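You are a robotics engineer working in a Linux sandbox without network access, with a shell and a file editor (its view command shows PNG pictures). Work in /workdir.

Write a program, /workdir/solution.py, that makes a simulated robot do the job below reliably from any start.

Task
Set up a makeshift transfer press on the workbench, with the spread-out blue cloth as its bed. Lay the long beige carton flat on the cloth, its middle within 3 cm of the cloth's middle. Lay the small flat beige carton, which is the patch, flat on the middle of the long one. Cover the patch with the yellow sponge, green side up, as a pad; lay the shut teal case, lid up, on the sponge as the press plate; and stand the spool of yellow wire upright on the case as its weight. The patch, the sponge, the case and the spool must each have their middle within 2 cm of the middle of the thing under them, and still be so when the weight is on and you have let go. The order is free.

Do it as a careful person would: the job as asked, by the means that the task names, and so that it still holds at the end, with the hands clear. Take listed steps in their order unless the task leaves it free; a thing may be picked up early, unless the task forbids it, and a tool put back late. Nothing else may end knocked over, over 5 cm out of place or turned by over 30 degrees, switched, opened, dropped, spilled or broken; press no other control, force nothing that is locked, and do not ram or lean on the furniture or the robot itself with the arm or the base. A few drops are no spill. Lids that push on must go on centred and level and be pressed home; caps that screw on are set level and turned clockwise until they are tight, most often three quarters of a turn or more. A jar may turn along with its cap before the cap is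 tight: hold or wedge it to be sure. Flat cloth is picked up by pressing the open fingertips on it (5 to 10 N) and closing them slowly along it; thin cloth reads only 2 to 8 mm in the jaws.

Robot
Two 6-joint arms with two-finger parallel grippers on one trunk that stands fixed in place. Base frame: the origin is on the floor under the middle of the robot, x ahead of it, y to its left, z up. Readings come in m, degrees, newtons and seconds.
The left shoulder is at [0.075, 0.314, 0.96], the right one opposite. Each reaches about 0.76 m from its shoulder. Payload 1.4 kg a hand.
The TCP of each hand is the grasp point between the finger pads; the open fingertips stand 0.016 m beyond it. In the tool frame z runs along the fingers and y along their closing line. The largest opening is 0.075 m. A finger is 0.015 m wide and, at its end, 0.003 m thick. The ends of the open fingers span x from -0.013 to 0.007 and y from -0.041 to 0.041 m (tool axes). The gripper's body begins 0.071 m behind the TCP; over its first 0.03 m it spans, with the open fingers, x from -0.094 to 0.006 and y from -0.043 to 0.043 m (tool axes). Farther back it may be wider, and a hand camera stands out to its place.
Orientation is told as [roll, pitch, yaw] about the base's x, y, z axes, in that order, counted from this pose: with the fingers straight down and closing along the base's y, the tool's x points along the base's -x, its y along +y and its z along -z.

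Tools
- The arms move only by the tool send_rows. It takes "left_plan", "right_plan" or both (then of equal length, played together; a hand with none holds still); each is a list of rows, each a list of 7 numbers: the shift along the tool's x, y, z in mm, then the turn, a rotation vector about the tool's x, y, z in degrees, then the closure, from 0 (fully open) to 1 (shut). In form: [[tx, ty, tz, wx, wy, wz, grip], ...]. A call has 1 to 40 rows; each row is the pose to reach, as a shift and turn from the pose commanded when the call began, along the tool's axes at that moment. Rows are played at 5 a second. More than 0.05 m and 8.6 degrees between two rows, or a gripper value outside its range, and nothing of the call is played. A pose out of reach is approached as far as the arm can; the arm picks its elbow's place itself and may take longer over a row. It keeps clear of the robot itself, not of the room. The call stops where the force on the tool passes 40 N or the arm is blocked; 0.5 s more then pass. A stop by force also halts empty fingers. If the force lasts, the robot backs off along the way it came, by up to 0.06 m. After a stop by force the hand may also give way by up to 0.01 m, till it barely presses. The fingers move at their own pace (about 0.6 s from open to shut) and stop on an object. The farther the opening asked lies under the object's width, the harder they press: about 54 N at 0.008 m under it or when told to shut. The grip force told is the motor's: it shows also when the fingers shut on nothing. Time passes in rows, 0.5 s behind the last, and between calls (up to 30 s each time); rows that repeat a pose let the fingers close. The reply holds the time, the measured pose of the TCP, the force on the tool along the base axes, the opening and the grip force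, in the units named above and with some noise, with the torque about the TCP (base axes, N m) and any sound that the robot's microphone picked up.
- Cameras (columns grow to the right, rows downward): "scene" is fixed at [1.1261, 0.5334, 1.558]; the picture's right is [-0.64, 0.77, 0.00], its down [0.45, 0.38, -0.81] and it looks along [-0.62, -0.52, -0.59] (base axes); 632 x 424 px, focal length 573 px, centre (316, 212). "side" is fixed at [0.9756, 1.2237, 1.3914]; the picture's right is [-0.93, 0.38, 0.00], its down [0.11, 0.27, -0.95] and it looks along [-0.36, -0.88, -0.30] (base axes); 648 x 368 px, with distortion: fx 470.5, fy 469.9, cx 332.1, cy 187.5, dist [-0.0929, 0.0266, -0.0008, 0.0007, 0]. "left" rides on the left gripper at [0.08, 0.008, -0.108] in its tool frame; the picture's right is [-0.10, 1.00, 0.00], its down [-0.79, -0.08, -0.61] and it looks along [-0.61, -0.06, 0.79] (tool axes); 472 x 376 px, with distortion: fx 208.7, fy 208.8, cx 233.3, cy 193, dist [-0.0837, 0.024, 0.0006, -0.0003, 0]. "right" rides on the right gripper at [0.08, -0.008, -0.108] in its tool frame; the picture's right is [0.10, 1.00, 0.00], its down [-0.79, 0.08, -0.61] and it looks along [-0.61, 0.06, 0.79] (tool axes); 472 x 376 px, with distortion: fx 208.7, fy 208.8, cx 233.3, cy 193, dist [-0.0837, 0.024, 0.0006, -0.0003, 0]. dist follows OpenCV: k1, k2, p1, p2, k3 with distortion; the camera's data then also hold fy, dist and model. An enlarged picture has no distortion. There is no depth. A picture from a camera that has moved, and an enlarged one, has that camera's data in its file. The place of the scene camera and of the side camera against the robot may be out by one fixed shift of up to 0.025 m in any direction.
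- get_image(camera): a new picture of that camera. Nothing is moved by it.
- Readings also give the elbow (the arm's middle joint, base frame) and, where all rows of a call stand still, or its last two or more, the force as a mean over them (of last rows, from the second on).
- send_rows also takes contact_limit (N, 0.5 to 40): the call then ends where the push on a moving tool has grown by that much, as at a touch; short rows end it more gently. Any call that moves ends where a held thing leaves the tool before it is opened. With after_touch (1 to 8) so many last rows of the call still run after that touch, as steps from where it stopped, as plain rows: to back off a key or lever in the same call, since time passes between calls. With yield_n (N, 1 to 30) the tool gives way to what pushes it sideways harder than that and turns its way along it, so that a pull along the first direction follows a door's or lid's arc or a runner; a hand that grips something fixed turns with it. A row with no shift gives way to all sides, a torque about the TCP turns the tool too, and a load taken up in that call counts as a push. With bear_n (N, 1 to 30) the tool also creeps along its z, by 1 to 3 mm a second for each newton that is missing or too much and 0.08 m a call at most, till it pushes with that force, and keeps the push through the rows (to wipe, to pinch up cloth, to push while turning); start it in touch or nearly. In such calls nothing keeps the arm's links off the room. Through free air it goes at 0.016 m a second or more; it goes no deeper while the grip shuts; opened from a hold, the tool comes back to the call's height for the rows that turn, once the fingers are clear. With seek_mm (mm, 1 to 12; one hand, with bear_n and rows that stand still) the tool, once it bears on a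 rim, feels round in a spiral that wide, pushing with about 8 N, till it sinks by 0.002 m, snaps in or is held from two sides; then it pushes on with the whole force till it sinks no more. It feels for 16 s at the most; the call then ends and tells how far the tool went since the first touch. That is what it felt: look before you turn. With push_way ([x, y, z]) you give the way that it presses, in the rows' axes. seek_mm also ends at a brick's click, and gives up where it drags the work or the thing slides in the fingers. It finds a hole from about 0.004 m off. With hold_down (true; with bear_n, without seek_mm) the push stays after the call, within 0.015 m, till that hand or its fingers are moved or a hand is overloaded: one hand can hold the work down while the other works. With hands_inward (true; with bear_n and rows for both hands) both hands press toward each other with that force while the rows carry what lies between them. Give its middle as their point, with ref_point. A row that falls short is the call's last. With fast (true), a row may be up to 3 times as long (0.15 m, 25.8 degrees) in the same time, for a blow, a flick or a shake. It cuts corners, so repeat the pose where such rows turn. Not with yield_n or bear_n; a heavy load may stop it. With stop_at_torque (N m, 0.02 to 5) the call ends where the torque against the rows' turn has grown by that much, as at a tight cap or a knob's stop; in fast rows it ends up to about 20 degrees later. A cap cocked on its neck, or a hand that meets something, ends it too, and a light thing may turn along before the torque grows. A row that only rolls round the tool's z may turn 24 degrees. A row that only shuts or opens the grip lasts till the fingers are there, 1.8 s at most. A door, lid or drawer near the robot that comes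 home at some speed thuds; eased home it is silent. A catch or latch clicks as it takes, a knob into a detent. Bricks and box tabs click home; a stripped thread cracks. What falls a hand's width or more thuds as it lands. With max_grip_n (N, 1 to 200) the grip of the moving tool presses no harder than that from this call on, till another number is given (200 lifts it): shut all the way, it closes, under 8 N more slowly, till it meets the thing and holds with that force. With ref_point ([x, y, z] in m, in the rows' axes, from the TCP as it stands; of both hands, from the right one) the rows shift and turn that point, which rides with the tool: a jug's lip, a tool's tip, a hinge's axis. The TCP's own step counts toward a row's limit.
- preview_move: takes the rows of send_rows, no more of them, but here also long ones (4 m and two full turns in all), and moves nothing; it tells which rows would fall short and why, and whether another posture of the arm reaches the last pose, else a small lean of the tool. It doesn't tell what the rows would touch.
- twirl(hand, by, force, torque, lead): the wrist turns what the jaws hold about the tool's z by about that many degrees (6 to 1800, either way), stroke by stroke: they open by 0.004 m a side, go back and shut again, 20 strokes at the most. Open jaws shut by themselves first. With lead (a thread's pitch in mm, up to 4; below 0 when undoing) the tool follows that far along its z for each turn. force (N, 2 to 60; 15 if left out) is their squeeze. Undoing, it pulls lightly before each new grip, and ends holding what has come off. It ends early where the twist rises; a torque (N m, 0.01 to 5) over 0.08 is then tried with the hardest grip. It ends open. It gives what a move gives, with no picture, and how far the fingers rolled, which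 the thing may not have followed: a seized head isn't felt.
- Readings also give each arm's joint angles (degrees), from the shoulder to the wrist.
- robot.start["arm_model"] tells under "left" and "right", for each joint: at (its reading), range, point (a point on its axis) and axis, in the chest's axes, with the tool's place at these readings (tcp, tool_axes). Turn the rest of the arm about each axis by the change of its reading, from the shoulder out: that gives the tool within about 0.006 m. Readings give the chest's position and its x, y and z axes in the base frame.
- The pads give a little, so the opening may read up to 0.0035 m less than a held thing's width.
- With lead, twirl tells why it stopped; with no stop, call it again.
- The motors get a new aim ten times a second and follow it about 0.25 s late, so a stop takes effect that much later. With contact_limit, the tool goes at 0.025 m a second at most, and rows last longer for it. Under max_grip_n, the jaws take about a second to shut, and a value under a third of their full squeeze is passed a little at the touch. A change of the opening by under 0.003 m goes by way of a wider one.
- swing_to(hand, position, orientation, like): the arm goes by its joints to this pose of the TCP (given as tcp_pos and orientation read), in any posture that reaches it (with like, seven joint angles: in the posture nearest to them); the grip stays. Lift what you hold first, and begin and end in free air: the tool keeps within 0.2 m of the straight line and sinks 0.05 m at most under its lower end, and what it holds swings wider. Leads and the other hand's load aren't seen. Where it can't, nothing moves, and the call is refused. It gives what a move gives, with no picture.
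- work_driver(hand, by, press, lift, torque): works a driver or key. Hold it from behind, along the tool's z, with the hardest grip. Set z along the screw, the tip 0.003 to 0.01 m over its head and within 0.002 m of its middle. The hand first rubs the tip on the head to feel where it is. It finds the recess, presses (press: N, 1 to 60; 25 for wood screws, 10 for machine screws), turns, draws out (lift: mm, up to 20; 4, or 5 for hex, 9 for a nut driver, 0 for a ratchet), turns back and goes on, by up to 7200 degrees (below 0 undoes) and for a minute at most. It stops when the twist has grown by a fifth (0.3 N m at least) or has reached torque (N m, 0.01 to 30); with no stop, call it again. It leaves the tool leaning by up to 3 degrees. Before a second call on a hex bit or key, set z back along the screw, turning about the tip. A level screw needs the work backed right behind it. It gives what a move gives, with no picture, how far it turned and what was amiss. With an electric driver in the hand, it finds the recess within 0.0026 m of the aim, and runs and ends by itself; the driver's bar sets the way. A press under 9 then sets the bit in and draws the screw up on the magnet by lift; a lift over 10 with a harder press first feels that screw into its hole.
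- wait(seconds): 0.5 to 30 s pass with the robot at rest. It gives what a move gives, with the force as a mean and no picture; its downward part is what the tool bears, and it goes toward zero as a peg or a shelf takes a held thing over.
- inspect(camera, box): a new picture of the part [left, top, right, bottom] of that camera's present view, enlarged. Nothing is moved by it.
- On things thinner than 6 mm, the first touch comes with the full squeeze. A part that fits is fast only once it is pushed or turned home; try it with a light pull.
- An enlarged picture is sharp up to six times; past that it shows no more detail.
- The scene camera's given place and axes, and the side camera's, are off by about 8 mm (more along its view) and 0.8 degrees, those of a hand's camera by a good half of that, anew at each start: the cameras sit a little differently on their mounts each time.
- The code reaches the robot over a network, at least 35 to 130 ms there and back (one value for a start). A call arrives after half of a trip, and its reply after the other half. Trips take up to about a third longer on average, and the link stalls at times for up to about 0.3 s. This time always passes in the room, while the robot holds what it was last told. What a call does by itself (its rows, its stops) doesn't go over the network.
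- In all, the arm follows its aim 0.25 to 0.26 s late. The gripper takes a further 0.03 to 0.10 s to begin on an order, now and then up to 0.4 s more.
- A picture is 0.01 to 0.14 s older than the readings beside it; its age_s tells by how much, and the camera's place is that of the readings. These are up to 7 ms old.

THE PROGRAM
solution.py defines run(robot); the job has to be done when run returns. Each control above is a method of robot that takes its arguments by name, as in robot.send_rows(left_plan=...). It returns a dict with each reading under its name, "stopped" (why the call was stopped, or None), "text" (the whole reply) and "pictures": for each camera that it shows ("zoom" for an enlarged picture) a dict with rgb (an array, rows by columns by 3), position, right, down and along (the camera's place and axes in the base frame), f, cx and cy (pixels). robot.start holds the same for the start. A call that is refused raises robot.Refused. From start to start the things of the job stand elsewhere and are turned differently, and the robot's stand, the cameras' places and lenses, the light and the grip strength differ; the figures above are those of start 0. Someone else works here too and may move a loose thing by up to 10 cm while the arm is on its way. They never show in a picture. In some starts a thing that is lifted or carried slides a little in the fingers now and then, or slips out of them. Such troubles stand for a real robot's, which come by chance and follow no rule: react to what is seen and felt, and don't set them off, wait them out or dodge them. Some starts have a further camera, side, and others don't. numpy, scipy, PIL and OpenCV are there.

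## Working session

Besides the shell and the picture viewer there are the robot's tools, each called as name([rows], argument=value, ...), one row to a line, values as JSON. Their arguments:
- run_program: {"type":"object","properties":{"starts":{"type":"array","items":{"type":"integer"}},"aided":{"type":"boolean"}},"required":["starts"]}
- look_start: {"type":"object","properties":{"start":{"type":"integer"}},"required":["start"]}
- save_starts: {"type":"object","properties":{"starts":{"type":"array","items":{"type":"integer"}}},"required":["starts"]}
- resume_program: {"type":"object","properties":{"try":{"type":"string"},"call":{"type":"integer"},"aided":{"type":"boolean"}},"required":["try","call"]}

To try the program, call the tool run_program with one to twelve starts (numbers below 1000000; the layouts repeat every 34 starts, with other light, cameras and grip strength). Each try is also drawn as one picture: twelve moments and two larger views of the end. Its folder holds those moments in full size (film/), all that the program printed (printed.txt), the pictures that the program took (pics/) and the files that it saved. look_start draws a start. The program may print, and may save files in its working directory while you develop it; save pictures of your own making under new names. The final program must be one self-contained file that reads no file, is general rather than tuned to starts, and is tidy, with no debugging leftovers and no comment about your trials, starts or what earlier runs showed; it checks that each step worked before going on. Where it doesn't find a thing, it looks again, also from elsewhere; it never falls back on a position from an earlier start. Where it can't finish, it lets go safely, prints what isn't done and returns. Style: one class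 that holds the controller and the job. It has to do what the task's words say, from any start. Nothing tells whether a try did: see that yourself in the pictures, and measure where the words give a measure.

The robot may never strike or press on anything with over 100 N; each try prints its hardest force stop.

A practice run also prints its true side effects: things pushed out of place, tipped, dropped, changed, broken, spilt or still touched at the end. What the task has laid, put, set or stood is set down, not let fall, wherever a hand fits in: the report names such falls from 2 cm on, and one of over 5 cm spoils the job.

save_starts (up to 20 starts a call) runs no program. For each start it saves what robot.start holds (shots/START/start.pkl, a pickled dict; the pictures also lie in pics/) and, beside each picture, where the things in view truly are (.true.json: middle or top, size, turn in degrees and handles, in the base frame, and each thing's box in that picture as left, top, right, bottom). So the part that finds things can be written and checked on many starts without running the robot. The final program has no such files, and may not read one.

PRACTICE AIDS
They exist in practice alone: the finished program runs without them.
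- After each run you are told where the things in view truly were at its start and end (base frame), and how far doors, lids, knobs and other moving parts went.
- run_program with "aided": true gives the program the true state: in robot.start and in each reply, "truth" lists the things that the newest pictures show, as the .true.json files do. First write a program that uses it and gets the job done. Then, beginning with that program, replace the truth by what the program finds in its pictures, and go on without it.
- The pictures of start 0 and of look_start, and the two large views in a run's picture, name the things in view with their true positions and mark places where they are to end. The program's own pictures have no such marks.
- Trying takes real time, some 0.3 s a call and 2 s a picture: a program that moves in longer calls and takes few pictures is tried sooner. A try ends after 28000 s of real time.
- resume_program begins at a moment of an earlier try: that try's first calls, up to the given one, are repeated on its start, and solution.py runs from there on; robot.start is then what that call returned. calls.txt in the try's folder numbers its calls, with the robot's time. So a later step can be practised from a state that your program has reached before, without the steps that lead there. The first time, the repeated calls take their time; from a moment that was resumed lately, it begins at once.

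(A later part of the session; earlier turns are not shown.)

```bash
cd /workdir/dev; cat src/d_plan.py; cat cont.py; cat t38.py; cat t35.py; cat t36.py; diff -r src_old10 src
```

```text
    # ------------------------------------------------------------------ reach and room

    @staticmethod
    def joints_for(hand, poses):
        """Joint angles (degrees) that give tool poses as read, and the distance from shoulder to wrist link."""
        fingers, across = poses[..., :3, 2], poses[..., :3, 0]
        wrist = poses[..., :3, :3] @ WRIST + poses[..., :3, 3] - ARM_BASE[hand]
        outward = unit(wrist * [1, 1, 0])
        pitch = np.arctan2(np.sum(fingers * outward, -1), fingers[..., 2]) % (2 * np.pi)
        out = np.sum(wrist * outward, -1) - SHOULDER - WRIST_LINK * np.sin(pitch)
        up = wrist[..., 2] - WRIST_LINK * np.cos(pitch)
        stretch = np.hypot(out, up)
        bend = np.arccos(np.clip((stretch ** 2 - UPPER_ARM ** 2 - FOREARM ** 2) / (2 * UPPER_ARM * FOREARM), -1, 1))
        lean = np.arctan2(out, up) - np.arctan2(FOREARM * np.sin(bend), UPPER_ARM + FOREARM * np.cos(bend))
        elbow = bend + np.radians(FOREARM_BEND)
        swing = np.arcsin(np.sum(fingers * np.cross(UP, outward), -1))
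        unrolled = np.cos(pitch)[..., None] * outward - np.sin(pitch)[..., None] * UP
        roll = np.arctan2(np.sum(across * np.cross(fingers, unrolled), -1), np.sum(across * unrolled, -1))
        angles = np.stack([np.radians(heading(wrist)), lean, elbow, pitch - lean - elbow, swing, roll], -1)
        return np.degrees(angles), stretch

    @staticmethod
    def bones(hand, joints):
        """Where these joint angles put the shoulder, the elbow, the forearm's end and the wrist."""
        azimuth, lean, elbow, flex = joints[:4]
        ways = turn("z", azimuth) @ turn("y", [90, lean, lean + elbow - FOREARM_BEND, lean + elbow + flex]) @ UP
        return ARM_BASE[hand] + np.cumsum(ways * np.c_[[SHOULDER, UPPER_ARM, FOREARM, WRIST_LINK]], 0)

    def pose_for(self, hand, joints):
        """The tool pose that these joint angles give."""
        azimuth, lean, elbow, flex, swing, roll = joints
        axes = turn("z", azimuth) @ turn("y", lean + elbow + flex) @ turn("x", -swing) @ turn("z", roll)
        return frame(self.bones(hand, joints)[-1] - axes @ WRIST, axes)

    def as_read(self, hand, poses):
        """What the readings will be when the tool truly has these poses."""
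        shift, twist = self.errors[hand]
        return frame(poses[..., :3, 3] - shift, poses[..., :3, :3] @ twist.T)

    def as_true(self, hand, pose):
        """Where the tool truly is when it is read at this pose."""
        shift, twist = self.errors[hand]
        return frame(pose[:3, 3] + shift, pose[:3, :3] @ twist)

    def slack(self, hand, poses):
        """How far (m) true tool poses lie inside the arm's reach; the wrist's limits count as reach."""
        joints, stretch = self.joints_for(hand, self.as_read(hand, poses))
        wrist_room = np.min([86, 86, 116] - abs(joints[..., 3:]), -1)
        return np.minimum(np.minimum(FULL_STRETCH - stretch, stretch - 0.18), 0.002 * wrist_room)

    @staticmethod
    def distance(poses, balls, name, place):
        """Least distance between a thing and balls that ride on the poses."""
        length, width, height = SIZE[name]
        corner = width / 2 if name == SPOOL else 0
        local = carry(np.linalg.inv(place) @ poses, balls[:, :3])
        flat = abs(local[..., :2]) - [length / 2 - corner, width / 2 - corner]
        beside = np.maximum(np.linalg.norm(np.maximum(flat, 0), axis=-1) - corner, 0)
        return np.min(np.hypot(beside, np.maximum(local[..., 2] - height, 0)) - balls[:, 3], -1)

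    def wall_gap(self, hand, poses, balls):
        """Least distance of the wall from balls that ride on the tool poses, and from the wrist's motor."""
        wrist, (stand, radius) = poses[..., :3, :3] @ WRIST + poses[..., :3, 3], WRIST_MOTOR
        motor = wrist + stand * unit(np.cross(poses[..., :3, 2], np.cross(UP, wrist - ARM_BASE[hand])))
        farthest = np.max(carry(poses, balls[:, :3]) @ self.wall[:3] + balls[:, 3], -1)
        return self.wall[3] - np.maximum(farthest, motor @ self.wall[:3] + radius)

    def room(self, hand, poses, floor, others, fingers=OPEN_FINGERS, spare=0.0):
        """For tool poses at a thing lying at height `floor`: cost of their tightness (infinite where they
        cannot be had with so much to spare), and per other thing whether it is in the way."""
        slack, wall = self.slack(hand, poses), self.wall_gap(hand, poses, np.vstack([HAND_BALLS, fingers]))
        lowest = np.min(carry(poses, HAND_BALLS[:, :3])[..., 2] - HAND_BALLS[:, 3], -1) - BENCH
        cost = 2 * (ramp(slack, 0.025, 0) ** 2 + ramp(lowest, 0.024, 0) ** 2 + ramp(wall, 0.03, 0) ** 2)
        cost += 2 * ramp(slack, STEADY_SLACK, 0)
        cost[np.minimum(slack, np.minimum(lowest, wall - 0.002)) < spare] = np.inf
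        blocked = {}
        for name, place in others.items():
            gap = self.distance(poses, HAND_BALLS, name, place)
            if place[2, 3] + SIZE[name][2] > floor + 0.005:
                gap = np.minimum(gap, self.distance(poses, fingers, name, place) + 0.003)
            cost += 2 * ramp(gap, 0.025, 0.005) ** 2
            blocked[name] = gap < 0.004 + spare
        return cost, blocked

    @staticmethod
    def grasps(name, place):
        """Ways to take a thing: the tool's poses in the thing's frame, and what speaks against each."""
        spots, sides, skews, heights, _ = GRASPS[name]
        skews = sorted({sign * skew for skew in skews for sign in (-1, 1)})
        spot, side, end, skew, height, tilt = np.array(list(product(
            spots, sides, (0, 180), skews, heights, (0, 10, 20, 26, 32, 38, 42, 46, 49, 52, 54, 56, 58)))).T
        axes = turn("z", side + end + skew) @ turn("y", -tilt) @ FINGERS_DOWN
        position = turn("z", side + end)[:, :, 0] * spot[:, None] - axes @ PAD
        on_cloth = 0.0015 * (place[2, 3] > BENCH + 0.003)
        position[:, 2] = height + on_cloth + 0.016 * np.cos(np.radians(tilt)) + 0.007 * np.sin(np.radians(tilt))
        cost = (((tilt - 34) / 25) ** 2 + (skew / max(skews[-1], 1)) ** 2 + 150 * (height - heights[0])
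                + 2 * (spot / min(spots)) ** 2 + (name == PATCH) * (side > 0) * (0.2 + (skew / 14) ** 2))
        return frame(position, axes), cost

    @staticmethod
    def clamped(name, held):
        """A thing's poses in the tool's frame once the shutting jaws have squared and centred it."""
        across = held[..., 1, :3] * [1, 1, 0]
        if name != SPOOL:
            across = across * (abs(across) == abs(across).max(-1, keepdims=True))
        twist = np.cross((held[..., :3, :3] @ unit(across)[..., None])[..., 0], [0, 1, 0])
        axes = Rotation.from_rotvec(twist).as_matrix()
        position = (axes @ (held[..., :3, 3] - PAD)[..., None])[..., 0] + PAD
        return frame(position * [1, 0, 1], axes @ held[..., :3, :3])

    @staticmethod
    def fingertip_holds(name, way):
        """Ways to press the shut fingers on a thing's top to slide it one way: the tool's poses in the thing's
        frame, and what speaks against each.  Rolled on its side, the hand can lie flatter and so reaches
        farther.  The sponge clings to the bench, and tips over unless it is pressed behind its middle."""
        _, width, top = SIZE[name]
        spots = {LONG: np.outer((-0.06, 0.06), (1, 0, 0)), SPONGE: np.outer((0, -0.008, -0.016), way)}
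        options = product(spots.get(name, [0 * UP]), np.linspace(0, width / 2 - 0.007, 4), range(0, 360, 6),
                          SLIDING_POSTURES)
        *spot, short, side, tilt, roll = np.array([(*spot, *rest, *posture) for spot, *rest, posture in options]).T
        axes = turn("z", side) @ turn("y", -tilt) @ FINGERS_DOWN @ turn("z", roll)
        tips = np.array(list(product((-0.002, 0.006), (-0.003, 0.003), [0.016]))) @ np.swapaxes(axes, 1, 2)
        lowest = tips[np.arange(len(tips)), tips[..., 2].argmin(1)]
        touch = np.transpose(spot) - turn("z", side)[:, :, 0] * short[:, None]
        cost = abs(tilt - 32) / 25 + 150 * touch @ way if name == SPONGE else abs(tilt - 68) / 25
        return frame(touch + top * UP - lowest, axes), cost + 150 * short

    def stroke(self, name, hand):
        """The shift that brings a thing within a hand's easy reach and off the wall, and the things in its way.
        It stays off the cloth's rim, and between the things and the wall, where there is sure to be bench."""
        place, shifts = self.places[name], lattice(0.08, 0.08, 0, step=0.01)
        lengths, moved = np.linalg.norm(shifts, axis=1), nudge(place, shifts)
        spots = PARTS[name][-1].spots[::3] * [1, 1, 0]
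        rim = np.c_[spots, np.zeros(len(spots))]
        ground = np.vstack([self.cloth[:, 0], *(self.corners(*entry)[:, :2] for entry in self.places.items())])
        ground = np.vstack([ground, ground + np.outer(self.wall[3] - WALL_GAP - ground @ self.wall[:2], self.wall[:2])])
        radii = np.linalg.norm((self.as_read(hand, moved)[:, :3, 3] - ARM_BASE[hand])[:, :2], axis=1)
        cost = (60 * np.maximum(radii - EASY_REACH[name], 0) + 10 * lengths + 4 * radii
                + 80 * np.maximum(moved[:, :3, 3] @ self.wall[:3] - self.wall[3] + 0.095, 0)
                + 900 * np.maximum(0.014 - self.depth(cv2.convexHull(np.float32(ground)), moved[:, :3, 3]), 0))
        swept = np.array([nudge(place, share * shifts) for share in (0.5, 1)])
        if place[2, 3] < BENCH + 0.003:
            cost += 150 * np.maximum(self.depth(self.cloth, carry(swept, spots)).max((0, 2)) + 0.008, 0)
        hits = {other: self.distance(swept, rim, other, pose).min(0)
                < min(0.008, self.distance(place, rim, other, pose) - 0.001)
                for other, pose in self.places.items() if other != name}
        cost += sum((9 if other in self.pile else 1) * hit for other, hit in hits.items())
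        best = np.where((lengths > 0.025) & (lengths < 0.085), cost, np.inf).argmin()
        return shifts[best], [other for other in hits if hits[other][best]]

    @staticmethod
    def depth(outline, points):
        """How far points lie inside an outline."""
        depths = [cv2.pointPolygonTest(outline, (x, y), True) for x, y, _ in points.reshape(-1, 3).tolist()]
        return np.reshape(depths, points.shape[:-1])

    def settings(self, hand, name, held, goal, others):
        """For each way of holding a thing (its poses in the tool's frame): the best tool pose for setting it
        down at the goal, level if at all possible, and its cost.  Set down aslant, it would rock the pile."""
        level, dips = np.linalg.inv(held)[:, None], (0, -3, 3) if goal[2] > CLOTH_TOP else (0, -4, 4, -9, 9)
        veer, dip = np.array(list(product((0, -10, 10, -20, 20, -32, 32, -45, 45), dips))).T
        level = frame(axes=turn("z", -heading(np.cross(level[..., :3, 1], UP)))) @ level
        goals = goal + SIZE[name][0] / 2 * np.radians(abs(dip))[:, None] * UP
        poses = frame(goals, turn("z", heading(goal - ARM_BASE[hand]) + veer) @ turn("y", dip)) @ level
        cost, blocked = self.room(hand, poses, goal[2], others)
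        cost += 2 * ramp(self.slack(hand, nudge(poses, 0.035 * UP)), 0.035, 0) ** 2
        cost += (veer / 40) ** 2 + abs(dip) + np.where(sum(blocked.values()), np.inf, 0)
        best, rows = cost.argmin(1), np.arange(len(held))
        return poses[rows, best], cost[rows, best]

    def plan(self, name, goal, hands=HANDS, sliding=False, near=None):
        """The best way to take a thing, or to slide it: the hand, its pose, and the things in the way.  A thing
        is taken so that it can be set down at the goal, if there is one.  With `near`, the hand is already at
        the thing and is to turn little from that pose.  None if it cannot be done."""
        place, best = self.places[name], None
        others = {other: pose for other, pose in self.places.items() if other != name}
        for hand in hands:
            stroke, blockers = self.stroke(name, hand) if sliding else (None, [])
            local, base_cost = (self.fingertip_holds(name, unit(stroke) @ place[:3, :3]) if sliding
                                else self.grasps(name, place))
            reached = np.flatnonzero(self.slack(hand, place @ local) > -0.002)
            poses = place @ local[reached]
            limits = place[2, 3], others, SHUT_FINGERS if sliding else OPEN_FINGERS, 0.003 if near is None else -0.002
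            cost, blocked = self.room(hand, poses, *limits)
            for share in (0.5, 1) if sliding else ():
                for other, hit in self.room(hand, nudge(poses, share * stroke), *limits)[1].items():
                    blocked[other] |= hit
            cost += base_cost[reached] + np.sum((self.joints_for(hand, poses)[0][:, 4:] / 60) ** 2, 1)
            cost += sum((12 if other in self.pile else 4) * hit for other, hit in blocked.items())
            for fumble in self.fumbles:
                cost += 4 * ramp(np.sum((poses - fumble)[:, :3] ** 2 * [1, 1, 1, 100], (1, 2)), 0.3, 0)
            if near is not None:
                cost += 4 * np.sum((poses - near)[:, :3, :3] ** 2, (1, 2))
            short = [k for k in np.argsort(cost)[:150] if np.isfinite(cost[k])]
            if short and goal is not None:
                held = self.clamped(name, np.linalg.inv(local[reached[short]]))
                cost[short] += np.minimum(self.settings(hand, name, held, goal, others)[1], 9)
            k = min(short, key=cost.__getitem__, default=None)
            if short and (best is None or cost[k] < best.cost):
                blockers += [other for other in blocked if blocked[other][k]]
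                best = SimpleNamespace(hand=hand, sliding=sliding, pose=poses[k], stroke=stroke, cost=cost[k],
                                       blockers=[other for other in blockers if other not in self.pile])
        return best

    @staticmethod
    def inward(hand, pose):
        """The level direction from a pose to the arm's base."""
        return unit((ARM_BASE[hand] - pose[:3, 3]) * [1, 1, 0])
_old_call = _Spy.__getattr__
def _spy_get(s, n):
    f = _old_call(s, n)
    def call(**k):
        r = f(**k)
        if n == 'send_rows' and r.get('stopped'):
            h = 'left' if 'left_plan' in k else 'right'; p = _P[0]
            rows = np.array(k[h + '_plan'])
            poses = p.aims[h] @ frame(rows[:, :3] / 1000, Rotation.from_rotvec(rows[:, 3:6], degrees=True).as_matrix())
            _v('   STOP before: read', p.read_pose(h)[:3, 3] * 1000, p.joints_for(h, p.read_pose(h))[0], 'aim', p.aims[h][:3, 3] * 1000, p.joints_for(h, p.aims[h])[0], _err(p, h))
            for i, T in enumerate(poses[:14], 1): _v('   STOP row', i, T[:3, 3] * 1000, p.joints_for(h, T)[0])
            _v('   STOP after', np.array(r[h + '_tcp_pos']) * 1000, r[h + '_joint angles'], r[h + '_contact_force'], r.get('stopped')[:30])
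        return r
    return call
_Spy.__getattr__ = _spy_get
_P = []
_wrap('build', None, lambda p: _P.append(p))
def run(robot):
    start = pickle.load(open('/workdir/shots/438/start.pkl', 'rb'))
    spy = _Spy(robot); spy.start = start
    p = TransferPress(spy); p.__dict__.update(pickle.load(open('/workdir/dev/s438.pkl', 'rb')))
    p.find_wall = lambda v: None; _P.append(p)
    p.readings = robot.wait(seconds=0.5)
    for h in HANDS: p.take_aim(h)
    try:
        try: p.put('right', True)
        except Setback as s: print('first put:', s)
        p.work()
    except Exception: traceback.print_exc(file=_V); print(traceback.format_exc()[-600:])
    finally: pickle.dump((start, _LOG), open('log.pkl', 'wb'))
from t32 import *
p,h=setup(); name=CASE
for n in ('151','156'):
    held0=held=nominal(42)
    v=hview(p,h,n); view=SimpleNamespace(**vars(v)|{'pose':v.mount}); screens=p.hand_parts(h)
    shifts,guesses=lattice(.028,0,.028),[held]
    for tip in (0,-7,7,-14,14,-21,-28,-35):
        t=nudge(held,0,np.radians([0,tip,0]),PAD); sc=p.match(view,{name:t},screens,shifts)-4*np.linalg.norm(shifts,axis=1); guesses.append(nudge(t,shifts[sc.argmax()]))
    for g in guesses:
        moved,found=p.fit(view,{name:g},{name:[.004,.001,.004,0,.015,0]},[0]*6,UP,screens)
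        _,_,tipping,sliding=np.linalg.norm(moved[name]-held,axis=0); doubt=1.25*tipping+min(10*sliding,.22)+100*abs(moved[name][1,3]); m=p.match(view,moved,screens)[0]
        print(n,'tip %.1f'%tipof(moved[name],held0),(moved[name]-held0)[:3,3]*1000,'found %.2f match %.2f doubt %.2f total %.2f'%(found[name],m,doubt,found[name]+m-doubt))
R=pickle.load(open('/tmp/tips.pkl','rb'))
S=sorted((round(o[np.argmax(o[:,0]-1.25*o[:,1]-o[:,2]),0],2),round(o[:,0].max(),2),tag) for tag,o in R); print(len(S),[(float(a),float(b),c) for a,b,c in S[:16]])
for tag,o in R:
    k=np.argmax(o[:,0]-1.25*o[:,1]-o[:,2])
    if abs(o[k,3])>4: print(tag,'tip %.0f score %.2f level %.2f slide %.0f'%(o[k,3],o[k,0],o[:2,0].max(),o[k,7]),end='; ')
from th2 import *
from t32 import tipof
R=[]
for tag,p,h,names,name,truth,a in cases('case'):
    held=p.held[h][1]; v=p.hand_view(h,p.corners(name,p.tool(h)@held),20); view=SimpleNamespace(**vars(v)|{'pose':v.mount}); screens=p.hand_parts(h)
    shifts,guesses=lattice(.028,0,.028),[held]
    for tip in (0,-7,7,-14,14):
        t=nudge(held,0,np.radians([0,tip,0]),PAD); sc=p.match(view,{name:t},screens,shifts)-4*np.linalg.norm(shifts,axis=1); guesses.append(nudge(t,shifts[sc.argmax()]))
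    out=[]
    for g in guesses:
        moved,found=p.fit(view,{name:g},{name:[.004,.001,.004,0,.015,0]},[0]*6,UP,screens)
        _,_,tipping,sliding=np.linalg.norm(moved[name]-held,axis=0); m=p.match(view,moved,screens)[0]
        e,tilt,tt=error(p,h,names,name,truth,a,moved[name])
        out.append((found[name]+m,tipping,min(10*sliding,.22)+100*abs(moved[name][1,3]),tipof(moved[name],held),tilt,tt or 0,np.nan if e is None else e[2],sliding*1000))
    R.append((tag,np.array(out)))
pickle.dump(R,open('/tmp/tips.pkl','wb'))
import pickle,numpy as np
R=pickle.load(open('/tmp/tips.pkl','rb'))
for c in (0.8,1.1,1.4,1.7,2.2):
    bad=[];tips=[]
    for tag,o in R:
        k=np.argmax(o[:,0]-c*o[:,1]-o[:,2])
        if abs(o[k,3])>4: tips.append(f'{tag}({o[k,3]:+.0f} est{o[k,4]:.0f} true{o[k,5]:.0f})')
        elif abs(o[k,4]-o[k,5])>4.5: bad.append(f'{tag}(est{o[k,4]:.0f} true{o[k,5]:.0f})')
    print(c,'TIPS',' '.join(tips),'\n    MISSED',' '.join(bad))
diff -r src_old10/d_plan.py src/d_plan.py
159,161c159,161
<         down at the goal, level if at all possible, and its cost."""
<         level = np.linalg.inv(held)[:, None]
<         veer, dip = np.array(list(product((0, -10, 10, -20, 20, -32, 32, -45, 45), (0, -4, 4, -9, 9)))).T
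---
>         down at the goal, level if at all possible, and its cost.  Set down aslant, it would rock the pile."""
>         level, dips = np.linalg.inv(held)[:, None], (0, -3, 3) if goal[2] > CLOTH_TOP else (0, -4, 4, -9, 9)
>         veer, dip = np.array(list(product((0, -10, 10, -20, 20, -32, 32, -45, 45), dips))).T
diff -r src_old10/f_look.py src/f_look.py
380c380
<             doubt = 0.8 * tipping + min(10 * sliding, 0.22) + 100 * abs(moved[name][1, 3])
---
>             doubt = 1.25 * tipping + min(10 * sliding, 0.22) + 100 * abs(moved[name][1, 3])
```

```bash
cd /workdir/dev; cat src/a_geom.py src/b_things.py src/e_move.py; cat th2.py; cat t32.py
```

```text
"""Stack a makeshift transfer press on the blue cloth: long carton, patch, sponge, case, spool.

The scene camera tells roughly where things lie.  Every grasp and every setting-down is then
steered by the camera on the hand, by fitting the things' known shapes to its pictures.
Poses are 4 x 4 matrices in metres; a thing's pose is that of the middle of its underside.
"""
from collections import Counter
from contextlib import suppress
from itertools import product
from types import SimpleNamespace

import cv2
import numpy as np
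from scipy.spatial import ConvexHull
from scipy.spatial.transform import Rotation

UP = np.array([0.0, 0.0, 1.0])
FINGERS_DOWN = np.diag([-1.0, 1.0, -1.0])


def frame(position=(0, 0, 0), axes=np.eye(3)):
    """Pose (or array of poses) from position and axes."""
    position, axes = np.asarray(position, float), np.asarray(axes, float)
    pose = np.zeros(np.broadcast_shapes(position.shape[:-1], axes.shape[:-2]) + (4, 4))
    pose[..., :3, :3], pose[..., :3, 3], pose[..., 3, 3] = axes, position, 1
    return pose


def turn(axis, degrees):
    """Rotation matrix (or array of them) about the x, y or z axis."""
    vectors = np.radians(np.asarray(degrees, float))[..., None] * np.eye(3)["xyz".index(axis)]
    return Rotation.from_rotvec(vectors.reshape(-1, 3)).as_matrix().reshape(vectors.shape + (3,))


def carry(pose, points):
    """Points given in a pose's own frame, told in the frame around it."""
    return points @ np.swapaxes(pose[..., :3, :3], -1, -2) + pose[..., None, :3, 3]


def nudge(pose, shift, twist=(0, 0, 0), pivot=None):
    """The pose turned by a rotation vector about the pivot (else about itself), then shifted."""
    axes = Rotation.from_rotvec(twist).as_matrix()
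    pivot = pose[..., :3, 3] if pivot is None else pivot
    return frame((pose[..., :3, 3] - pivot) @ axes.T + pivot + shift, axes @ pose[..., :3, :3])


def unit(vectors):
    return vectors / (np.linalg.norm(vectors, axis=-1, keepdims=True) + 1e-12)


def heading(vector):
    return np.degrees(np.arctan2(vector[..., 1], vector[..., 0]))


def wrap(degrees, period=360):
    return (degrees + period / 2) % period - period / 2


def ramp(value, zero, one):
    return np.clip((value - zero) / (one - zero), 0, 1)


def lattice(*spans, step=0.004):
    """All shifts within so much along x, y and z."""
    return np.array(list(product(*(np.linspace(-span, span, 2 * round(span / step) + 1) for span in spans))))


def slab(length, width, levels, corner=0.0):
    """Corner points of a block with rounded upright edges; each level is a height and an inset."""
    angles = np.radians(np.arange(7.5, 360, 15))
    circle = np.stack([np.cos(angles), np.sin(angles)], 1)
    core = np.sign(circle) * [length / 2 - corner, width / 2 - corner]
    return np.array([(x, y, height) for height, inset in levels
                     for x, y in np.unique(core + (corner - inset) * circle, axis=0)])


def solid(points, colour=None, gloss=0.0):
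    """A convex part: its bounding planes, and points along its edges with the faces that meet there.  Seen at an
    angle whose sine is under `gloss`, a face mirrors the room and does not show its colour."""
    hull = ConvexHull(points)
    samples = []
    for face, other in product(range(len(hull.simplices)), range(3)):
        beside = hull.neighbors[face, other]
        normals = hull.equations[[face, beside], :3]
        if face < beside and normals[0] @ normals[1] < 0.9999:
            start, end = points[np.delete(hull.simplices[face], other)]
            count = int(np.ceil(np.linalg.norm(end - start) / 0.004))
            samples += [(start + (end - start) * (k + 0.5) / count, unit(end - start), *normals)
                        for k in range(count)]
    spots, along, first, second = np.swapaxes(samples, 0, 1)
    return SimpleNamespace(colour=colour, gloss=gloss, planes=np.unique(hull.equations.round(7), axis=0),
                           spots=spots, along=along, first=first, second=second)


BENCH = 0.900
CLOTH_TOP = BENCH + 0.006
WALL_GAP = 0.021  # between the bench's edge, as it shows, and the wall
LONG, PATCH, SPONGE, CASE, SPOOL = LAYERS = ("long carton", "patch", "sponge", "case", "spool")
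SIZE = {LONG: (0.168, 0.049, 0.016), PATCH: (0.042, 0.030, 0.012), SPONGE: (0.096, 0.066, 0.032),
        CASE: (0.070, 0.050, 0.026), SPOOL: (0.056, 0.056, 0.040)}
PARTS = {
    LONG: [solid(slab(0.168, 0.049, [(0, 0), (0.0158, 0.0003)]), "shaded beige"),
           solid(slab(0.168, 0.049, [(0.0157, 0), (0.016, 0)]), "beige")],
    PATCH: [solid(slab(0.042, 0.030, [(0, 0), (0.0108, 0.0003)]), "shaded beige"),
            solid(slab(0.042, 0.030, [(0.0107, 0), (0.011, 0)]), "beige")],
    SPONGE: [solid(slab(0.0958, 0.0654, [(0, 0.0023), (0.0023, 0), (0.029, 0)], 0.009), "yellow"),
             solid(slab(0.096, 0.0656, [(0.0258, 0), (0.030, 0), (0.032, 0.002)], 0.009), "green")],
    CASE: [solid(slab(0.070, 0.050, [(0, 0), (0.026, 0)]), "teal", gloss=0.14)],
    SPOOL: [solid(slab(0.051, 0.051, [(0.003, 0), (0.039, 0)], 0.0255), "yellow"),
            solid(slab(0.056, 0.056, [(0.038, 0), (0.040, 0)], 0.028), "white")],
}
# Ranges of log(red / green) and log(blue / green), counted from the colour of the bench's wood:
# (none below, full from, full up to, none above).
COLOURS = {
    "blue": ((-0.85, -0.65, -0.30, -0.15), (0.30, 0.50, 2.0, 3.0)),
    "teal": ((-5.0, -4.0, -0.70, -0.35), (0.00, 0.12, 0.55, 0.70)),
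    "green": ((-1.10, -0.90, -0.36, -0.15), (-0.70, -0.50, 0.02, 0.14)),
    "yellow": ((-0.45, -0.25, 0.20, 0.32), (-5.0, -4.0, -0.40, -0.15)),
    "beige": ((-0.14, -0.07, 0.10, 0.20), (0.03, 0.12, 0.24, 0.36)),
    "shaded beige": ((-0.32, -0.20, 0.08, 0.16), (-0.01, 0.07, 0.50, 0.62)),
    "wood": ((-0.15, -0.08, 0.12, 0.20), (-0.25, -0.15, 0.04, 0.11)),
    "white": ((-0.27, -0.19, -0.02, 0.06), (0.05, 0.14, 0.28, 0.38)),
}
CLOTH_TINT = np.array([-0.52, 0.75, -0.70])

# How each thing is taken: places along it, sides (0: across its width, 90: across its length), how far
# the jaws may be askew (degrees), heights of the fingertips over its underside, and the squeeze (N) at
# first and once the thing has slipped.
GRASPS = {
    LONG: ((0, -0.015, -0.03, -0.04, -0.05), (0,), (0, 5, 10), (0.003, 0.006), (30, 40)),
    PATCH: ((0, -0.006), (0, 90), (0, 8, 16, 24), (0.0025,), (15, 22)),
    SPONGE: ((0, -0.01, -0.02), (0,), (0, 4, 8), (0.008, 0.012), (7, 8)),
    CASE: ((0, -0.006, -0.012), (0,), (0, 5, 10), (0.004,), (25, 35)),
    SPOOL: ((0, -0.004), range(0, 180, 10), (0,), (0.012, 0.018), (35, 50)),
}
# A thing that cannot be taken where it lies is first slid under a fingertip: to within this radius of the
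# arm's base, and off the wall.
EASY_REACH = {LONG: 0.69, PATCH: 0.64, SPONGE: 0.65, CASE: 0.65, SPOOL: 0.665}
SLIDING_PRESS = 3.0  # N
# Tilts and rolls of the hand at which a fingertip has grip on a smooth top: steep, or flat and on its side.
SLIDING_POSTURES = [*product((20, 32, 40), (0, -30, 30, -66, 66)), *product((66, 70), (-54, 54)),
                    *product((65, 68, 71, 74, 78, 82), (-68, 68))]

HANDS = ("left", "right")
ARM_BASE = {"left": np.array([0.06, 0.3, 0.96]), "right": np.array([0.06, -0.3, 0.96])}
SHOULDER, UPPER_ARM, FOREARM, FOREARM_BEND, WRIST_LINK = 0.02, 0.264, 0.2523, 13.8, 0.074
WRIST = np.array([-0.044, 0, -0.1664])
WRIST_MOTOR = 0.075, 0.047  # how far it stands out from the wrist, in the arm's plane, and its radius
FULL_STRETCH = 0.5155
# A nearly straight arm drifts, and its joints' friction reads as a great force on the tool.
STEADY_SLACK = 0.008  # what is left of the reach wherever there is a choice
LEAST_BEND = 9  # of the elbow (degrees), whatever the aim
JOINT_RANGE = np.array([140, 115, 170, 87, 87, 117])
JOINT_PLAY = np.array([0.2, 0.5, 0.45, 0.4, 0.3, 0.25])  # degrees by which friction keeps each joint behind
JOINT_STIFFNESS = np.array([80, 80, 80, 10, 10, 10])  # N m per radian
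OPENING = 0.075
PAD = np.array([0.001, 0, 0.009])  # the part of the fingers that holds a flat thing
# Balls (x, y, z, radius) that fill the fingers, open and shut, and the rest of the hand with its camera.
FINGER_BALLS = [(0.001, 0.0015, 0.011, 0.005), (-0.004, 0.0035, -0.004, 0.007), (-0.015, 0.0075, -0.03, 0.011),
                (-0.015, 0.0235, -0.058, 0.006), (-0.085, 0.0235, -0.058, 0.006)]
OPEN_FINGERS, SHUT_FINGERS = (np.array([(x, side * (gap / 2 + y), z, radius) for side in (-1, 1)
                                        for x, y, z, radius in FINGER_BALLS]) for gap in (OPENING, 0))
HAND_BALLS = np.array([(x, side * y, z, radius) for side in (-1, 1) for x, y, z, radius in [
    (-0.004, 0.035, -0.081, 0.011), (-0.004, 0.012, -0.081, 0.011), (-0.082, 0.033, -0.085, 0.011),
    (-0.04, 0.048, -0.066, 0.007), (0.084, 0.008, -0.115, 0.015)]]
    + [(-0.044, 0, -0.12, 0.036), (*WRIST, 0.045), (-0.044, 0, -0.24, 0.047), (0.02, 0, -0.125, 0.008),
       (0.05, 0, -0.12, 0.008)])

TIP = np.array([0.0063, 0.039, 0.016])  # the corner of an open fingertip that the hand's camera sees
# What the hand's camera sees of a finger whose pad lies at y = 0, and of the gripper's body.
FINGER_SHAPE = np.array([(0.008, -0.0005, 0.017), (-0.002, -0.0005, 0.017), (0.008, 0.005, 0.017),
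                         (-0.002, 0.005, 0.017), (-0.012, -0.0005, -0.062), (-0.062, -0.0005, -0.062),
                         (-0.012, 0.040, -0.062), (-0.062, 0.040, -0.062)])
FINGERS = {side: solid(FINGER_SHAPE * [1, side, 1]) for side in (-1, 1)}
GRIPPER_BODY = solid(np.array(list(product((-0.095, 0.004), (-0.07, 0.07), (-0.11, -0.06)))))


class Setback(Exception):
    """A step did not go as planned; the job looks again and goes on from there."""


class Impasse(Exception):
    """The job cannot be finished."""


class TransferPress:
    """The controller and the job."""

    def __init__(self, robot):
        self.robot = robot
        self.readings = robot.start
        self.casts = {}  # per camera: its colour cast
        self.scene_pose = None  # the scene camera's pose, corrected by the sizes of the things
        self.mount_errors = {}  # per hand: by how much its camera really sits elsewhere
        self.errors = {hand: (np.zeros(3), np.eye(3)) for hand in HANDS}  # true tool pose against the read one
        self.aims = {}  # per hand: the pose last commanded
        self.anchored = set()  # the hands whose error is known from a look
        self.drags = {hand: np.zeros(6) for hand in HANDS}  # per joint: the way its friction is wound up (-1 to 1)
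        self.grips = {hand: 0.0 for hand in HANDS}
        self.held = {}  # per hand: the name of the thing in it, and its pose in the tool's frame
        self.places = {}  # per thing that is not in a hand: its pose
        self.pile = []  # the layers that lie on one another, from below
        self.misses = Counter()  # per thing: how often in a row a hand did not find it at its place
        self.placings = Counter()  # per thing: how often it has been put on the pile
        self.slipped = set()  # the things that have slipped out of the fingers
        self.fumbles = []  # the tool poses at which the fingers got no hold
        self.strokes = []  # the places from which things have been slid
        self.cloth = None  # the cloth's outline
        self.middle = np.array([0.5, 0.0])  # its middle; until it is found, the middle of the arms' reach
        self.wall = np.array([0, 0, 0, 1.0])  # its outward normal and its distance along that
        self.homes = {hand: heading(self.read_pose(hand)[:3, 3] - ARM_BASE[hand]) for hand in HANDS}
        self.wholes = {camera: self.view_of(camera, robot.start["pictures"][camera]) for camera in ("scene", *HANDS)}
        self.mounts = {hand: np.linalg.inv(self.read_pose(hand)) @ self.wholes[hand].pose for hand in HANDS}

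    # ------------------------------------------------------------------ moving

    def read_pose(self, hand):
        axes = Rotation.from_euler("xyz", self.readings[hand + "_orientation"], degrees=True).as_matrix()
        return frame(self.readings[hand + "_tcp_pos"], axes @ FINGERS_DOWN)

    def tool(self, hand):
        return self.as_true(hand, self.read_pose(hand))

    def gap(self, hand):
        return self.readings[hand + "_finger_gap"]

    def take_aim(self, hand):
        """Command the pose that the tool is read at, so that the commanded pose is known again."""
        pose = self.aims[hand] = self.read_pose(hand)
        self.drags[hand] = np.zeros(6)
        angles = Rotation.from_matrix(pose[:3, :3] @ FINGERS_DOWN).as_euler("xyz", degrees=True)
        try:
            self.readings = self.robot.swing_to(hand=hand, position=pose[:3, 3].tolist(), orientation=angles.tolist(),
                                                like=list(self.readings[hand + "_joint angles"]))
        except self.robot.Refused:
            pass

    def send(self, hand, poses, **options):
        """Play commanded poses, in as many rows as their distances take.  A call that is stopped is a setback."""
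        path = []
        for start, goal in zip([self.aims[hand], *poses], poses):
            shift = goal[:3, 3] - start[:3, 3]
            twist = Rotation.from_matrix(goal[:3, :3] @ start[:3, :3].T).as_rotvec()
            count = 1 + int(max(np.linalg.norm(shift) / 0.04, np.degrees(np.linalg.norm(twist)) / 8))
            path += [nudge(start, shift * k / count, twist * k / count) for k in range(1, count + 1)]
        for first in range(0, len(path), 40):
            steps = np.linalg.inv(self.aims[hand]) @ path[first:first + 40]
            rows = np.c_[1000 * steps[:, :3, 3], Rotation.from_matrix(steps[:, :3, :3]).as_rotvec(degrees=True),
                         np.full(len(steps), self.grips[hand])]
            self.readings = self.robot.send_rows(**{hand + "_plan": rows.tolist()}, **options)
            self.aims[hand] = self.aims[hand] @ steps[-1]
            stop = self.readings["stopped"] or "short" * ("out of reach" in self.readings["text"])
            if stop:
                self.take_aim(hand)
            if hand in self.held and ("left the tool" in stop or self.gap(hand) < 0.008):
                name = self.held.pop(hand)[0]
                self.slipped.add(name)
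                raise Setback(f"the {name} slipped out of the fingers")
            if stop:
                raise Setback(f"the {hand} arm was stopped")

    def follow(self, hand, poses, presses=0.0):
        """Lead the tool through true poses.  Each joint is commanded ahead by what friction and load hold
        it back, and by what it takes to press down with so many newtons at each pose."""
        have = self.joints_for(hand, self.read_pose(hand))[0]
        limit = 2.5 * JOINT_PLAY + 1.2
        lead = np.clip(self.joints_for(hand, self.aims[hand])[0] - have, -limit, limit)
        wants, commands = self.joints_for(hand, self.as_read(hand, poses))[0], []
        for want, press in zip(wants, np.broadcast_to(presses, len(poses))):
            change = (np.sign(want - have) - self.drags[hand]) * (1 - np.exp(-abs(want - have) / 0.25))
            self.drags[hand] += change
            lead, have = lead + JOINT_PLAY * change, want
            joints = want + lead
            if press:
                heights = np.array([self.pose_for(hand, want + step)[2, 3] for step in np.eye(6)])
                levers = (heights - self.pose_for(hand, want)[2, 3]) / np.radians(1)
                joints -= np.degrees(press * levers / JOINT_STIFFNESS)
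            joints += max(FOREARM_BEND + LEAST_BEND - joints[2], 0) * np.array([0, -0.5, 1, -0.5, 0, 0])
            commands.append(self.pose_for(hand, np.clip(joints, -JOINT_RANGE, JOINT_RANGE)))
        self.send(hand, np.array(commands))

    @staticmethod
    def between(hand, start, goal, step):
        """Poses from start to goal, eased in and out, along an arc about the arm's base."""
        offsets = [pose[:3, 3] - ARM_BASE[hand] for pose in (start, goal)]
        sweep = wrap(heading(offsets[1]) - heading(offsets[0]))
        swung_back = turn("z", -sweep)
        twist = Rotation.from_matrix(start[:3, :3].T @ swung_back @ goal[:3, :3]).as_rotvec()
        rows = max(np.linalg.norm(offsets[1] - offsets[0]) / step, (np.degrees(np.linalg.norm(twist)) + abs(sweep)) / 6)
        share = 0.5 - 0.5 * np.cos(np.linspace(0, np.pi, int(1.6 * rows) + 2)[1:, None])
        straight = frame(offsets[0] + share * (swung_back @ offsets[1] - offsets[0]),
                         start[:3, :3] @ Rotation.from_rotvec(share * twist).as_matrix())
        return frame(ARM_BASE[hand], turn("z", share[:, 0] * sweep)) @ straight

    def glide(self, hand, goal, tolerance=None, step=0.012):
        """Move straight to a true pose; with a tolerance, correct until the readings are that near to it."""
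        self.follow(hand, self.between(hand, self.tool(hand), goal, step))
        for _ in range(3 if tolerance else 0):
            if np.linalg.norm(self.tool(hand)[:3, 3] - goal[:3, 3]) < tolerance:
                break
            self.follow(hand, self.between(hand, self.tool(hand), goal, 0.003))

    def settle(self, hand):
        """Wait until the arm has stopped swaying."""
        for _ in range(4):
            before = self.tool(hand)[:3, 3]
            self.readings = self.robot.wait(seconds=0.7)
            if np.linalg.norm(self.tool(hand)[:3, 3] - before) < 0.0008:
                break

    def bulk(self, hand):
        """Balls that fill the hand and its load, in the tool's frame."""
        if hand not in self.held:
            return np.vstack([HAND_BALLS, SHUT_FINGERS if self.grips[hand] == 1 else OPEN_FINGERS])
        name, held = self.held[hand]
        spots = carry(held, np.vstack([part.spots[::5] for part in PARTS[name]]))
        return np.vstack([HAND_BALLS, OPEN_FINGERS, np.c_[spots, np.zeros(len(spots))]])

    def clearance(self, hand, poses):
        """Least distance of the hand and its load from the bench and from the things on it."""
        balls = self.bulk(hand)
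        gaps = [self.distance(poses, balls, name, place) for name, place in self.places.items()]
        return np.min([np.min(carry(poses, balls[:, :3])[..., 2] - balls[:, 3], -1) - CLOTH_TOP, *gaps], 0)

    def off_wall(self, hand, poses, margin):
        """The poses, moved away from the wall where the hand comes nearer to it than the margin."""
        gap = self.wall_gap(hand, poses, self.bulk(hand))
        return nudge(poses, np.minimum(gap - margin, 0)[..., None] * self.wall[:3])

    def travel(self, hand, goal):
        """Go to a true pose in free air, on the lowest path that stays clear of everything."""
        ends = np.array([self.tool(hand), goal])
        step = 0.018 if hand in self.held else 0.028

        def margin(path, at_ends, most):
            away = np.linalg.norm((path[:, None] - ends)[..., :2, 3], axis=2)
            return np.minimum(np.min(at_ends + 0.4 * away, 1), most)

        path = self.between(hand, *ends, step)
        for level in np.arange(ends[:, 2, 3].min() + 0.01, 1.15, 0.01):
            if np.all(self.clearance(hand, path) >= margin(path, self.clearance(hand, ends) - 0.004, 0.032)):
                break
            corners = ends.copy()
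            corners[:, 2, 3] = np.maximum(ends[:, 2, 3], level)
            stations = [ends[0], *(self.within_reach(hand, corner) for corner in corners), goal]
            path = np.vstack([self.between(hand, a, b, step) for a, b in zip(stations, stations[1:])])
        self.follow(hand, self.off_wall(hand, path, margin(path, self.wall_gap(hand, ends, self.bulk(hand)), 0.03)))

    def within_reach(self, hand, pose, slack=STEADY_SLACK):
        """The pose, drawn in toward the arm's base as far as it takes to reach it with some slack."""
        options = nudge(pose, np.arange(0, 0.2, 0.002)[:, None] * self.inward(hand, pose))
        stretch = self.joints_for(hand, self.as_read(hand, options))[1]
        return options[np.argmax(stretch < FULL_STRETCH - slack)]

    def stand_off(self, hand, pose, height):
        """A pose above the given one, and a little back along the fingers."""
        return self.within_reach(hand, nudge(pose, height * (UP - 0.5 * pose[:3, 2] * [1, 1, 0])))

    @staticmethod
    def radial_pose(hand, azimuth, radius, height, tilt):
        axes = turn("z", azimuth)
        position = ARM_BASE[hand] * [1, 1, 0] + axes @ [radius, 0, height]
        return frame(position, axes @ turn("y", -tilt) @ FINGERS_DOWN)

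    def free_height(self):
        """A height at which the empty hand is clear of everything on the bench."""
        return max([1.0, *(place[2, 3] + SIZE[name][2] + 0.05 for name, place in self.places.items())])

    def hiding(self, hand, pose):
        """How much of the cloth and its surroundings the arm hides from the scene camera, in this pose."""
        joints = np.vstack([self.bones(hand, self.joints_for(hand, pose)[0]), pose[:3, 3]])
        eye, shifts = self.wholes["scene"].pose[:3, 3], lattice(0.2, 0.2, 0, step=0.1)
        rays = unit(np.r_[self.middle, CLOTH_TOP] + shifts - eye)
        gaps = np.linalg.norm(np.cross(np.linspace(joints[:-1], joints[1:], 7).reshape(-1, 1, 3) - eye, rays), axis=2)
        return ramp(gaps.min(0), 0.11, 0.06) @ np.exp(-15 * np.linalg.norm(shifts, axis=1))

    def park(self, hand):
        """Draw the arm in, out of the other's way and out of the scene camera's view of the bench."""
        outward = 30 * np.sign(ARM_BASE[hand][1])
        rests = [self.off_wall(hand, self.radial_pose(hand, 0.8 * self.homes[hand] + veer, *form), 0.03)
                 for veer, form in product((0, outward), ((0.25, 1.08, 28), (0.29, 1.04, 50)))]
        rest = rests[np.argmin([self.hiding(hand, pose) + 0.06 * k + (self.clearance(hand, pose) < 0.05)
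                                for k, pose in enumerate(rests)])]
        if np.linalg.norm(self.tool(hand)[:3, 3] - rest[:3, 3]) > 0.04:
            self.travel(hand, rest)

    def rise(self, hand, height):
        """Move straight up, as far as the arm's reach allows."""
        self.glide(hand, self.within_reach(hand, nudge(self.tool(hand), height * UP)), 0.012)

    def set_grip(self, hand, closure, force=200):
        if closure != self.grips[hand]:
            self.grips[hand] = closure
            self.send(hand, np.repeat(self.aims[hand][None], 3, 0), max_grip_n=force)

# th2.py [thing] : replay see_held on cached looks; errors against truth (forward, up), tilt
from tv import *
import os
np.set_printoptions(precision=1)
HALF={LONG:.008,PATCH:.006,SPONGE:.016,CASE:.008,SPOOL:.02}
def cases(only=None,pick=None):
    for f in sorted(glob.glob('/workdir/dev/held/*.pkl')):
        tag=f.split('/')[-1][:-4].replace('start','')
        if pick and not any(k.startswith(tag+':') for k in pick): continue
        st,L=pickle.load(open(f,'rb')); p=None
        for n,b,args,pic,truth,a in L:
            h,names=args[:2]; name=b['held'][h][0]
            if only and name!=only or pick and f'{tag}:{n}' not in pick: continue
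            if p is None: p=revive(st,b,pic)
            p.__dict__.update(copy.deepcopy(b)); p.robot.pic=pic
            yield f'{tag}:{n}',p,h,names,name,truth,a
def error(p,h,names,name,truth,a,held):
    keep=dict(p.__dict__); p.__dict__.update(a); tool=p.tool(h); T=tool@held; e=None
    if names and names[0] in p.places:
        c=lambda k: np.array(truth[TN[k]]['centre']); mid=lambda k,P: P[:3,3]+HALF[k]*P[:3,2]
        e=(mid(name,T)-mid(names[0],p.places[names[0]])-(c(name)-c(names[0])))*1000
        fw=unit(np.cross(tool[:3,1],UP)); fw*=np.sign(fw@tool[:3,2]+1e-9); e=np.array([e@fw,e@np.cross(UP,fw),e[2]])
    p.__dict__.update(keep)
    return e,np.degrees(np.arccos(np.clip(T[2,2],0,1))),truth[TN[name]].get('tilt')
if __name__=='__main__':
    E={}; S={}
    for tag,p,h,names,name,truth,a in cases(*(sys.argv[1:2])):
        prior=p.held[h][1]
        if os.environ.get('LOGGED'): held=a['held'][h][1]; r=None
        else:
            view=p.hand_view(h,p.corners(name,p.tool(h)@prior),20)
            try: r=p.see_held(h,view)
            except Setback as s: r=str(s)
            held=p.held[h][1]
        e,tilt,tt=error(p,h,names,name,truth,a,held)
        if e is not None: E.setdefault(name,[]).append([*e,tilt-(tt or 0)])
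        if isinstance(r,float): S.setdefault(name,[]).append((round(r,2),tag))
        if e is not None and np.linalg.norm(e)>float(os.environ.get('T',6)) or abs(tilt-(tt or 0))>5 or isinstance(r,str): print(tag,name[:6],'err',e,f'tilt {tilt:.0f}/{tt} moved',(held-prior)[:3,3]*1000,r)
    for name,e in E.items(): print(name,len(e),'median',np.median(e,0),'rms',np.sqrt(np.mean(np.square(e),0)))
    for name,s in S.items(): print(name,'scores',np.percentile([x for x,_ in s],[5,25,50]).round(2).tolist(),[(float(a),b) for a,b in sorted(s)[:6]])
from tv import *
import json
from PIL import Image
start=pickle.load(open('/workdir/shots/438/start.pkl','rb'))
def pic(n):
    d=json.load(open(f'/workdir/runs/066_start438/pics/{n}_zoom.json')); d['rgb']=np.array(Image.open(f'/workdir/runs/066_start438/pics/{n}_zoom.png').convert('RGB')); return d
def setup():
    p=TransferPress(Replay(start)); h='right'
    tips=np.array([TIP*[1,s,1] for s in (-1,1)]); rays=[];agreed={}
    for n in ('063','066','070','073'):
        view=p.view_of(h,pic(n)); view.pose=view.mount=p.mounts[h]
        for side,e in enumerate(p.project(view,tips)[0]):
            px=p.fingertip(view,e)
            if px is not None:
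                ray=view.mount[:3,:3]@unit(np.r_[(px-view.centre)/view.focal,1])
                agreed|={side:unit(ray+x) for x in rays if np.linalg.norm(ray-x)<.005}; rays.append(ray)
        if len(agreed)==2: break
    across=[np.eye(3)-np.outer(agreed[s],agreed[s]) for s in (0,1)]
    eye=np.linalg.solve(sum(across),across[0]@tips[0]+across[1]@tips[1]); p.mount_errors[h]=eye-p.mounts[h][:3,3]
    p.readings=dict(start); p.readings['right_finger_gap']=.0493
    return p,h
def hview(p,h,n):
    v=p.view_of(h,pic(n)); v.mount=nudge(p.mounts[h],p.mount_errors[h]); return v
def nominal(tilt=32):
    axes=turn('y',-tilt)@FINGERS_DOWN; pos=-axes@PAD; pos[2]=.004+.016*np.cos(np.radians(tilt))+.007*np.sin(np.radians(tilt))
    return np.linalg.inv(frame(pos,axes))
def tipof(T,held): return np.degrees(Rotation.from_matrix(T[:3,:3]@held[:3,:3].T).as_rotvec()[1])
if __name__=='__main__':
    p,h=setup(); print(p.mount_errors[h]*1000)
    held0=held=nominal(); ims=[]
    for n in ('151','156'):
        v=hview(p,h,n); view=SimpleNamespace(**vars(v)|{'pose':v.mount}); screens=p.hand_parts(h); name=CASE
        shifts,guesses=lattice(.028,0,.028),[held]
        for tip in (0,-7,7,-14,14):
            t=nudge(held,0,np.radians([0,tip,0]),PAD); sc=p.match(view,{name:t},screens,shifts)-4*np.linalg.norm(shifts,axis=1); guesses.append(nudge(t,shifts[sc.argmax()]))
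        out=[]
        for g in guesses:
            moved,found=p.fit(view,{name:g},{name:[.004,.001,.004,0,.015,0]},[0]*6,UP,screens)
            _,_,tipping,sliding=np.linalg.norm(moved[name]-held,axis=0); doubt=.8*tipping+min(10*sliding,.22)+100*abs(moved[name][1,3]); m=p.match(view,moved,screens)[0]
            print(n,'tip %.1f'%tipof(moved[name],held0),(moved[name]-held0)[:3,3]*1000,'found %.2f match %.2f doubt %.2f total %.2f'%(found[name],m,doubt,found[name]+m-doubt)); out.append((found[name]+m-doubt,moved[name]))
            if n=='156': ims.append(draw(p,view,moved,screens,1))
        held=max(out,key=lambda o:o[0])[1]
    sheet(ims,3)
```

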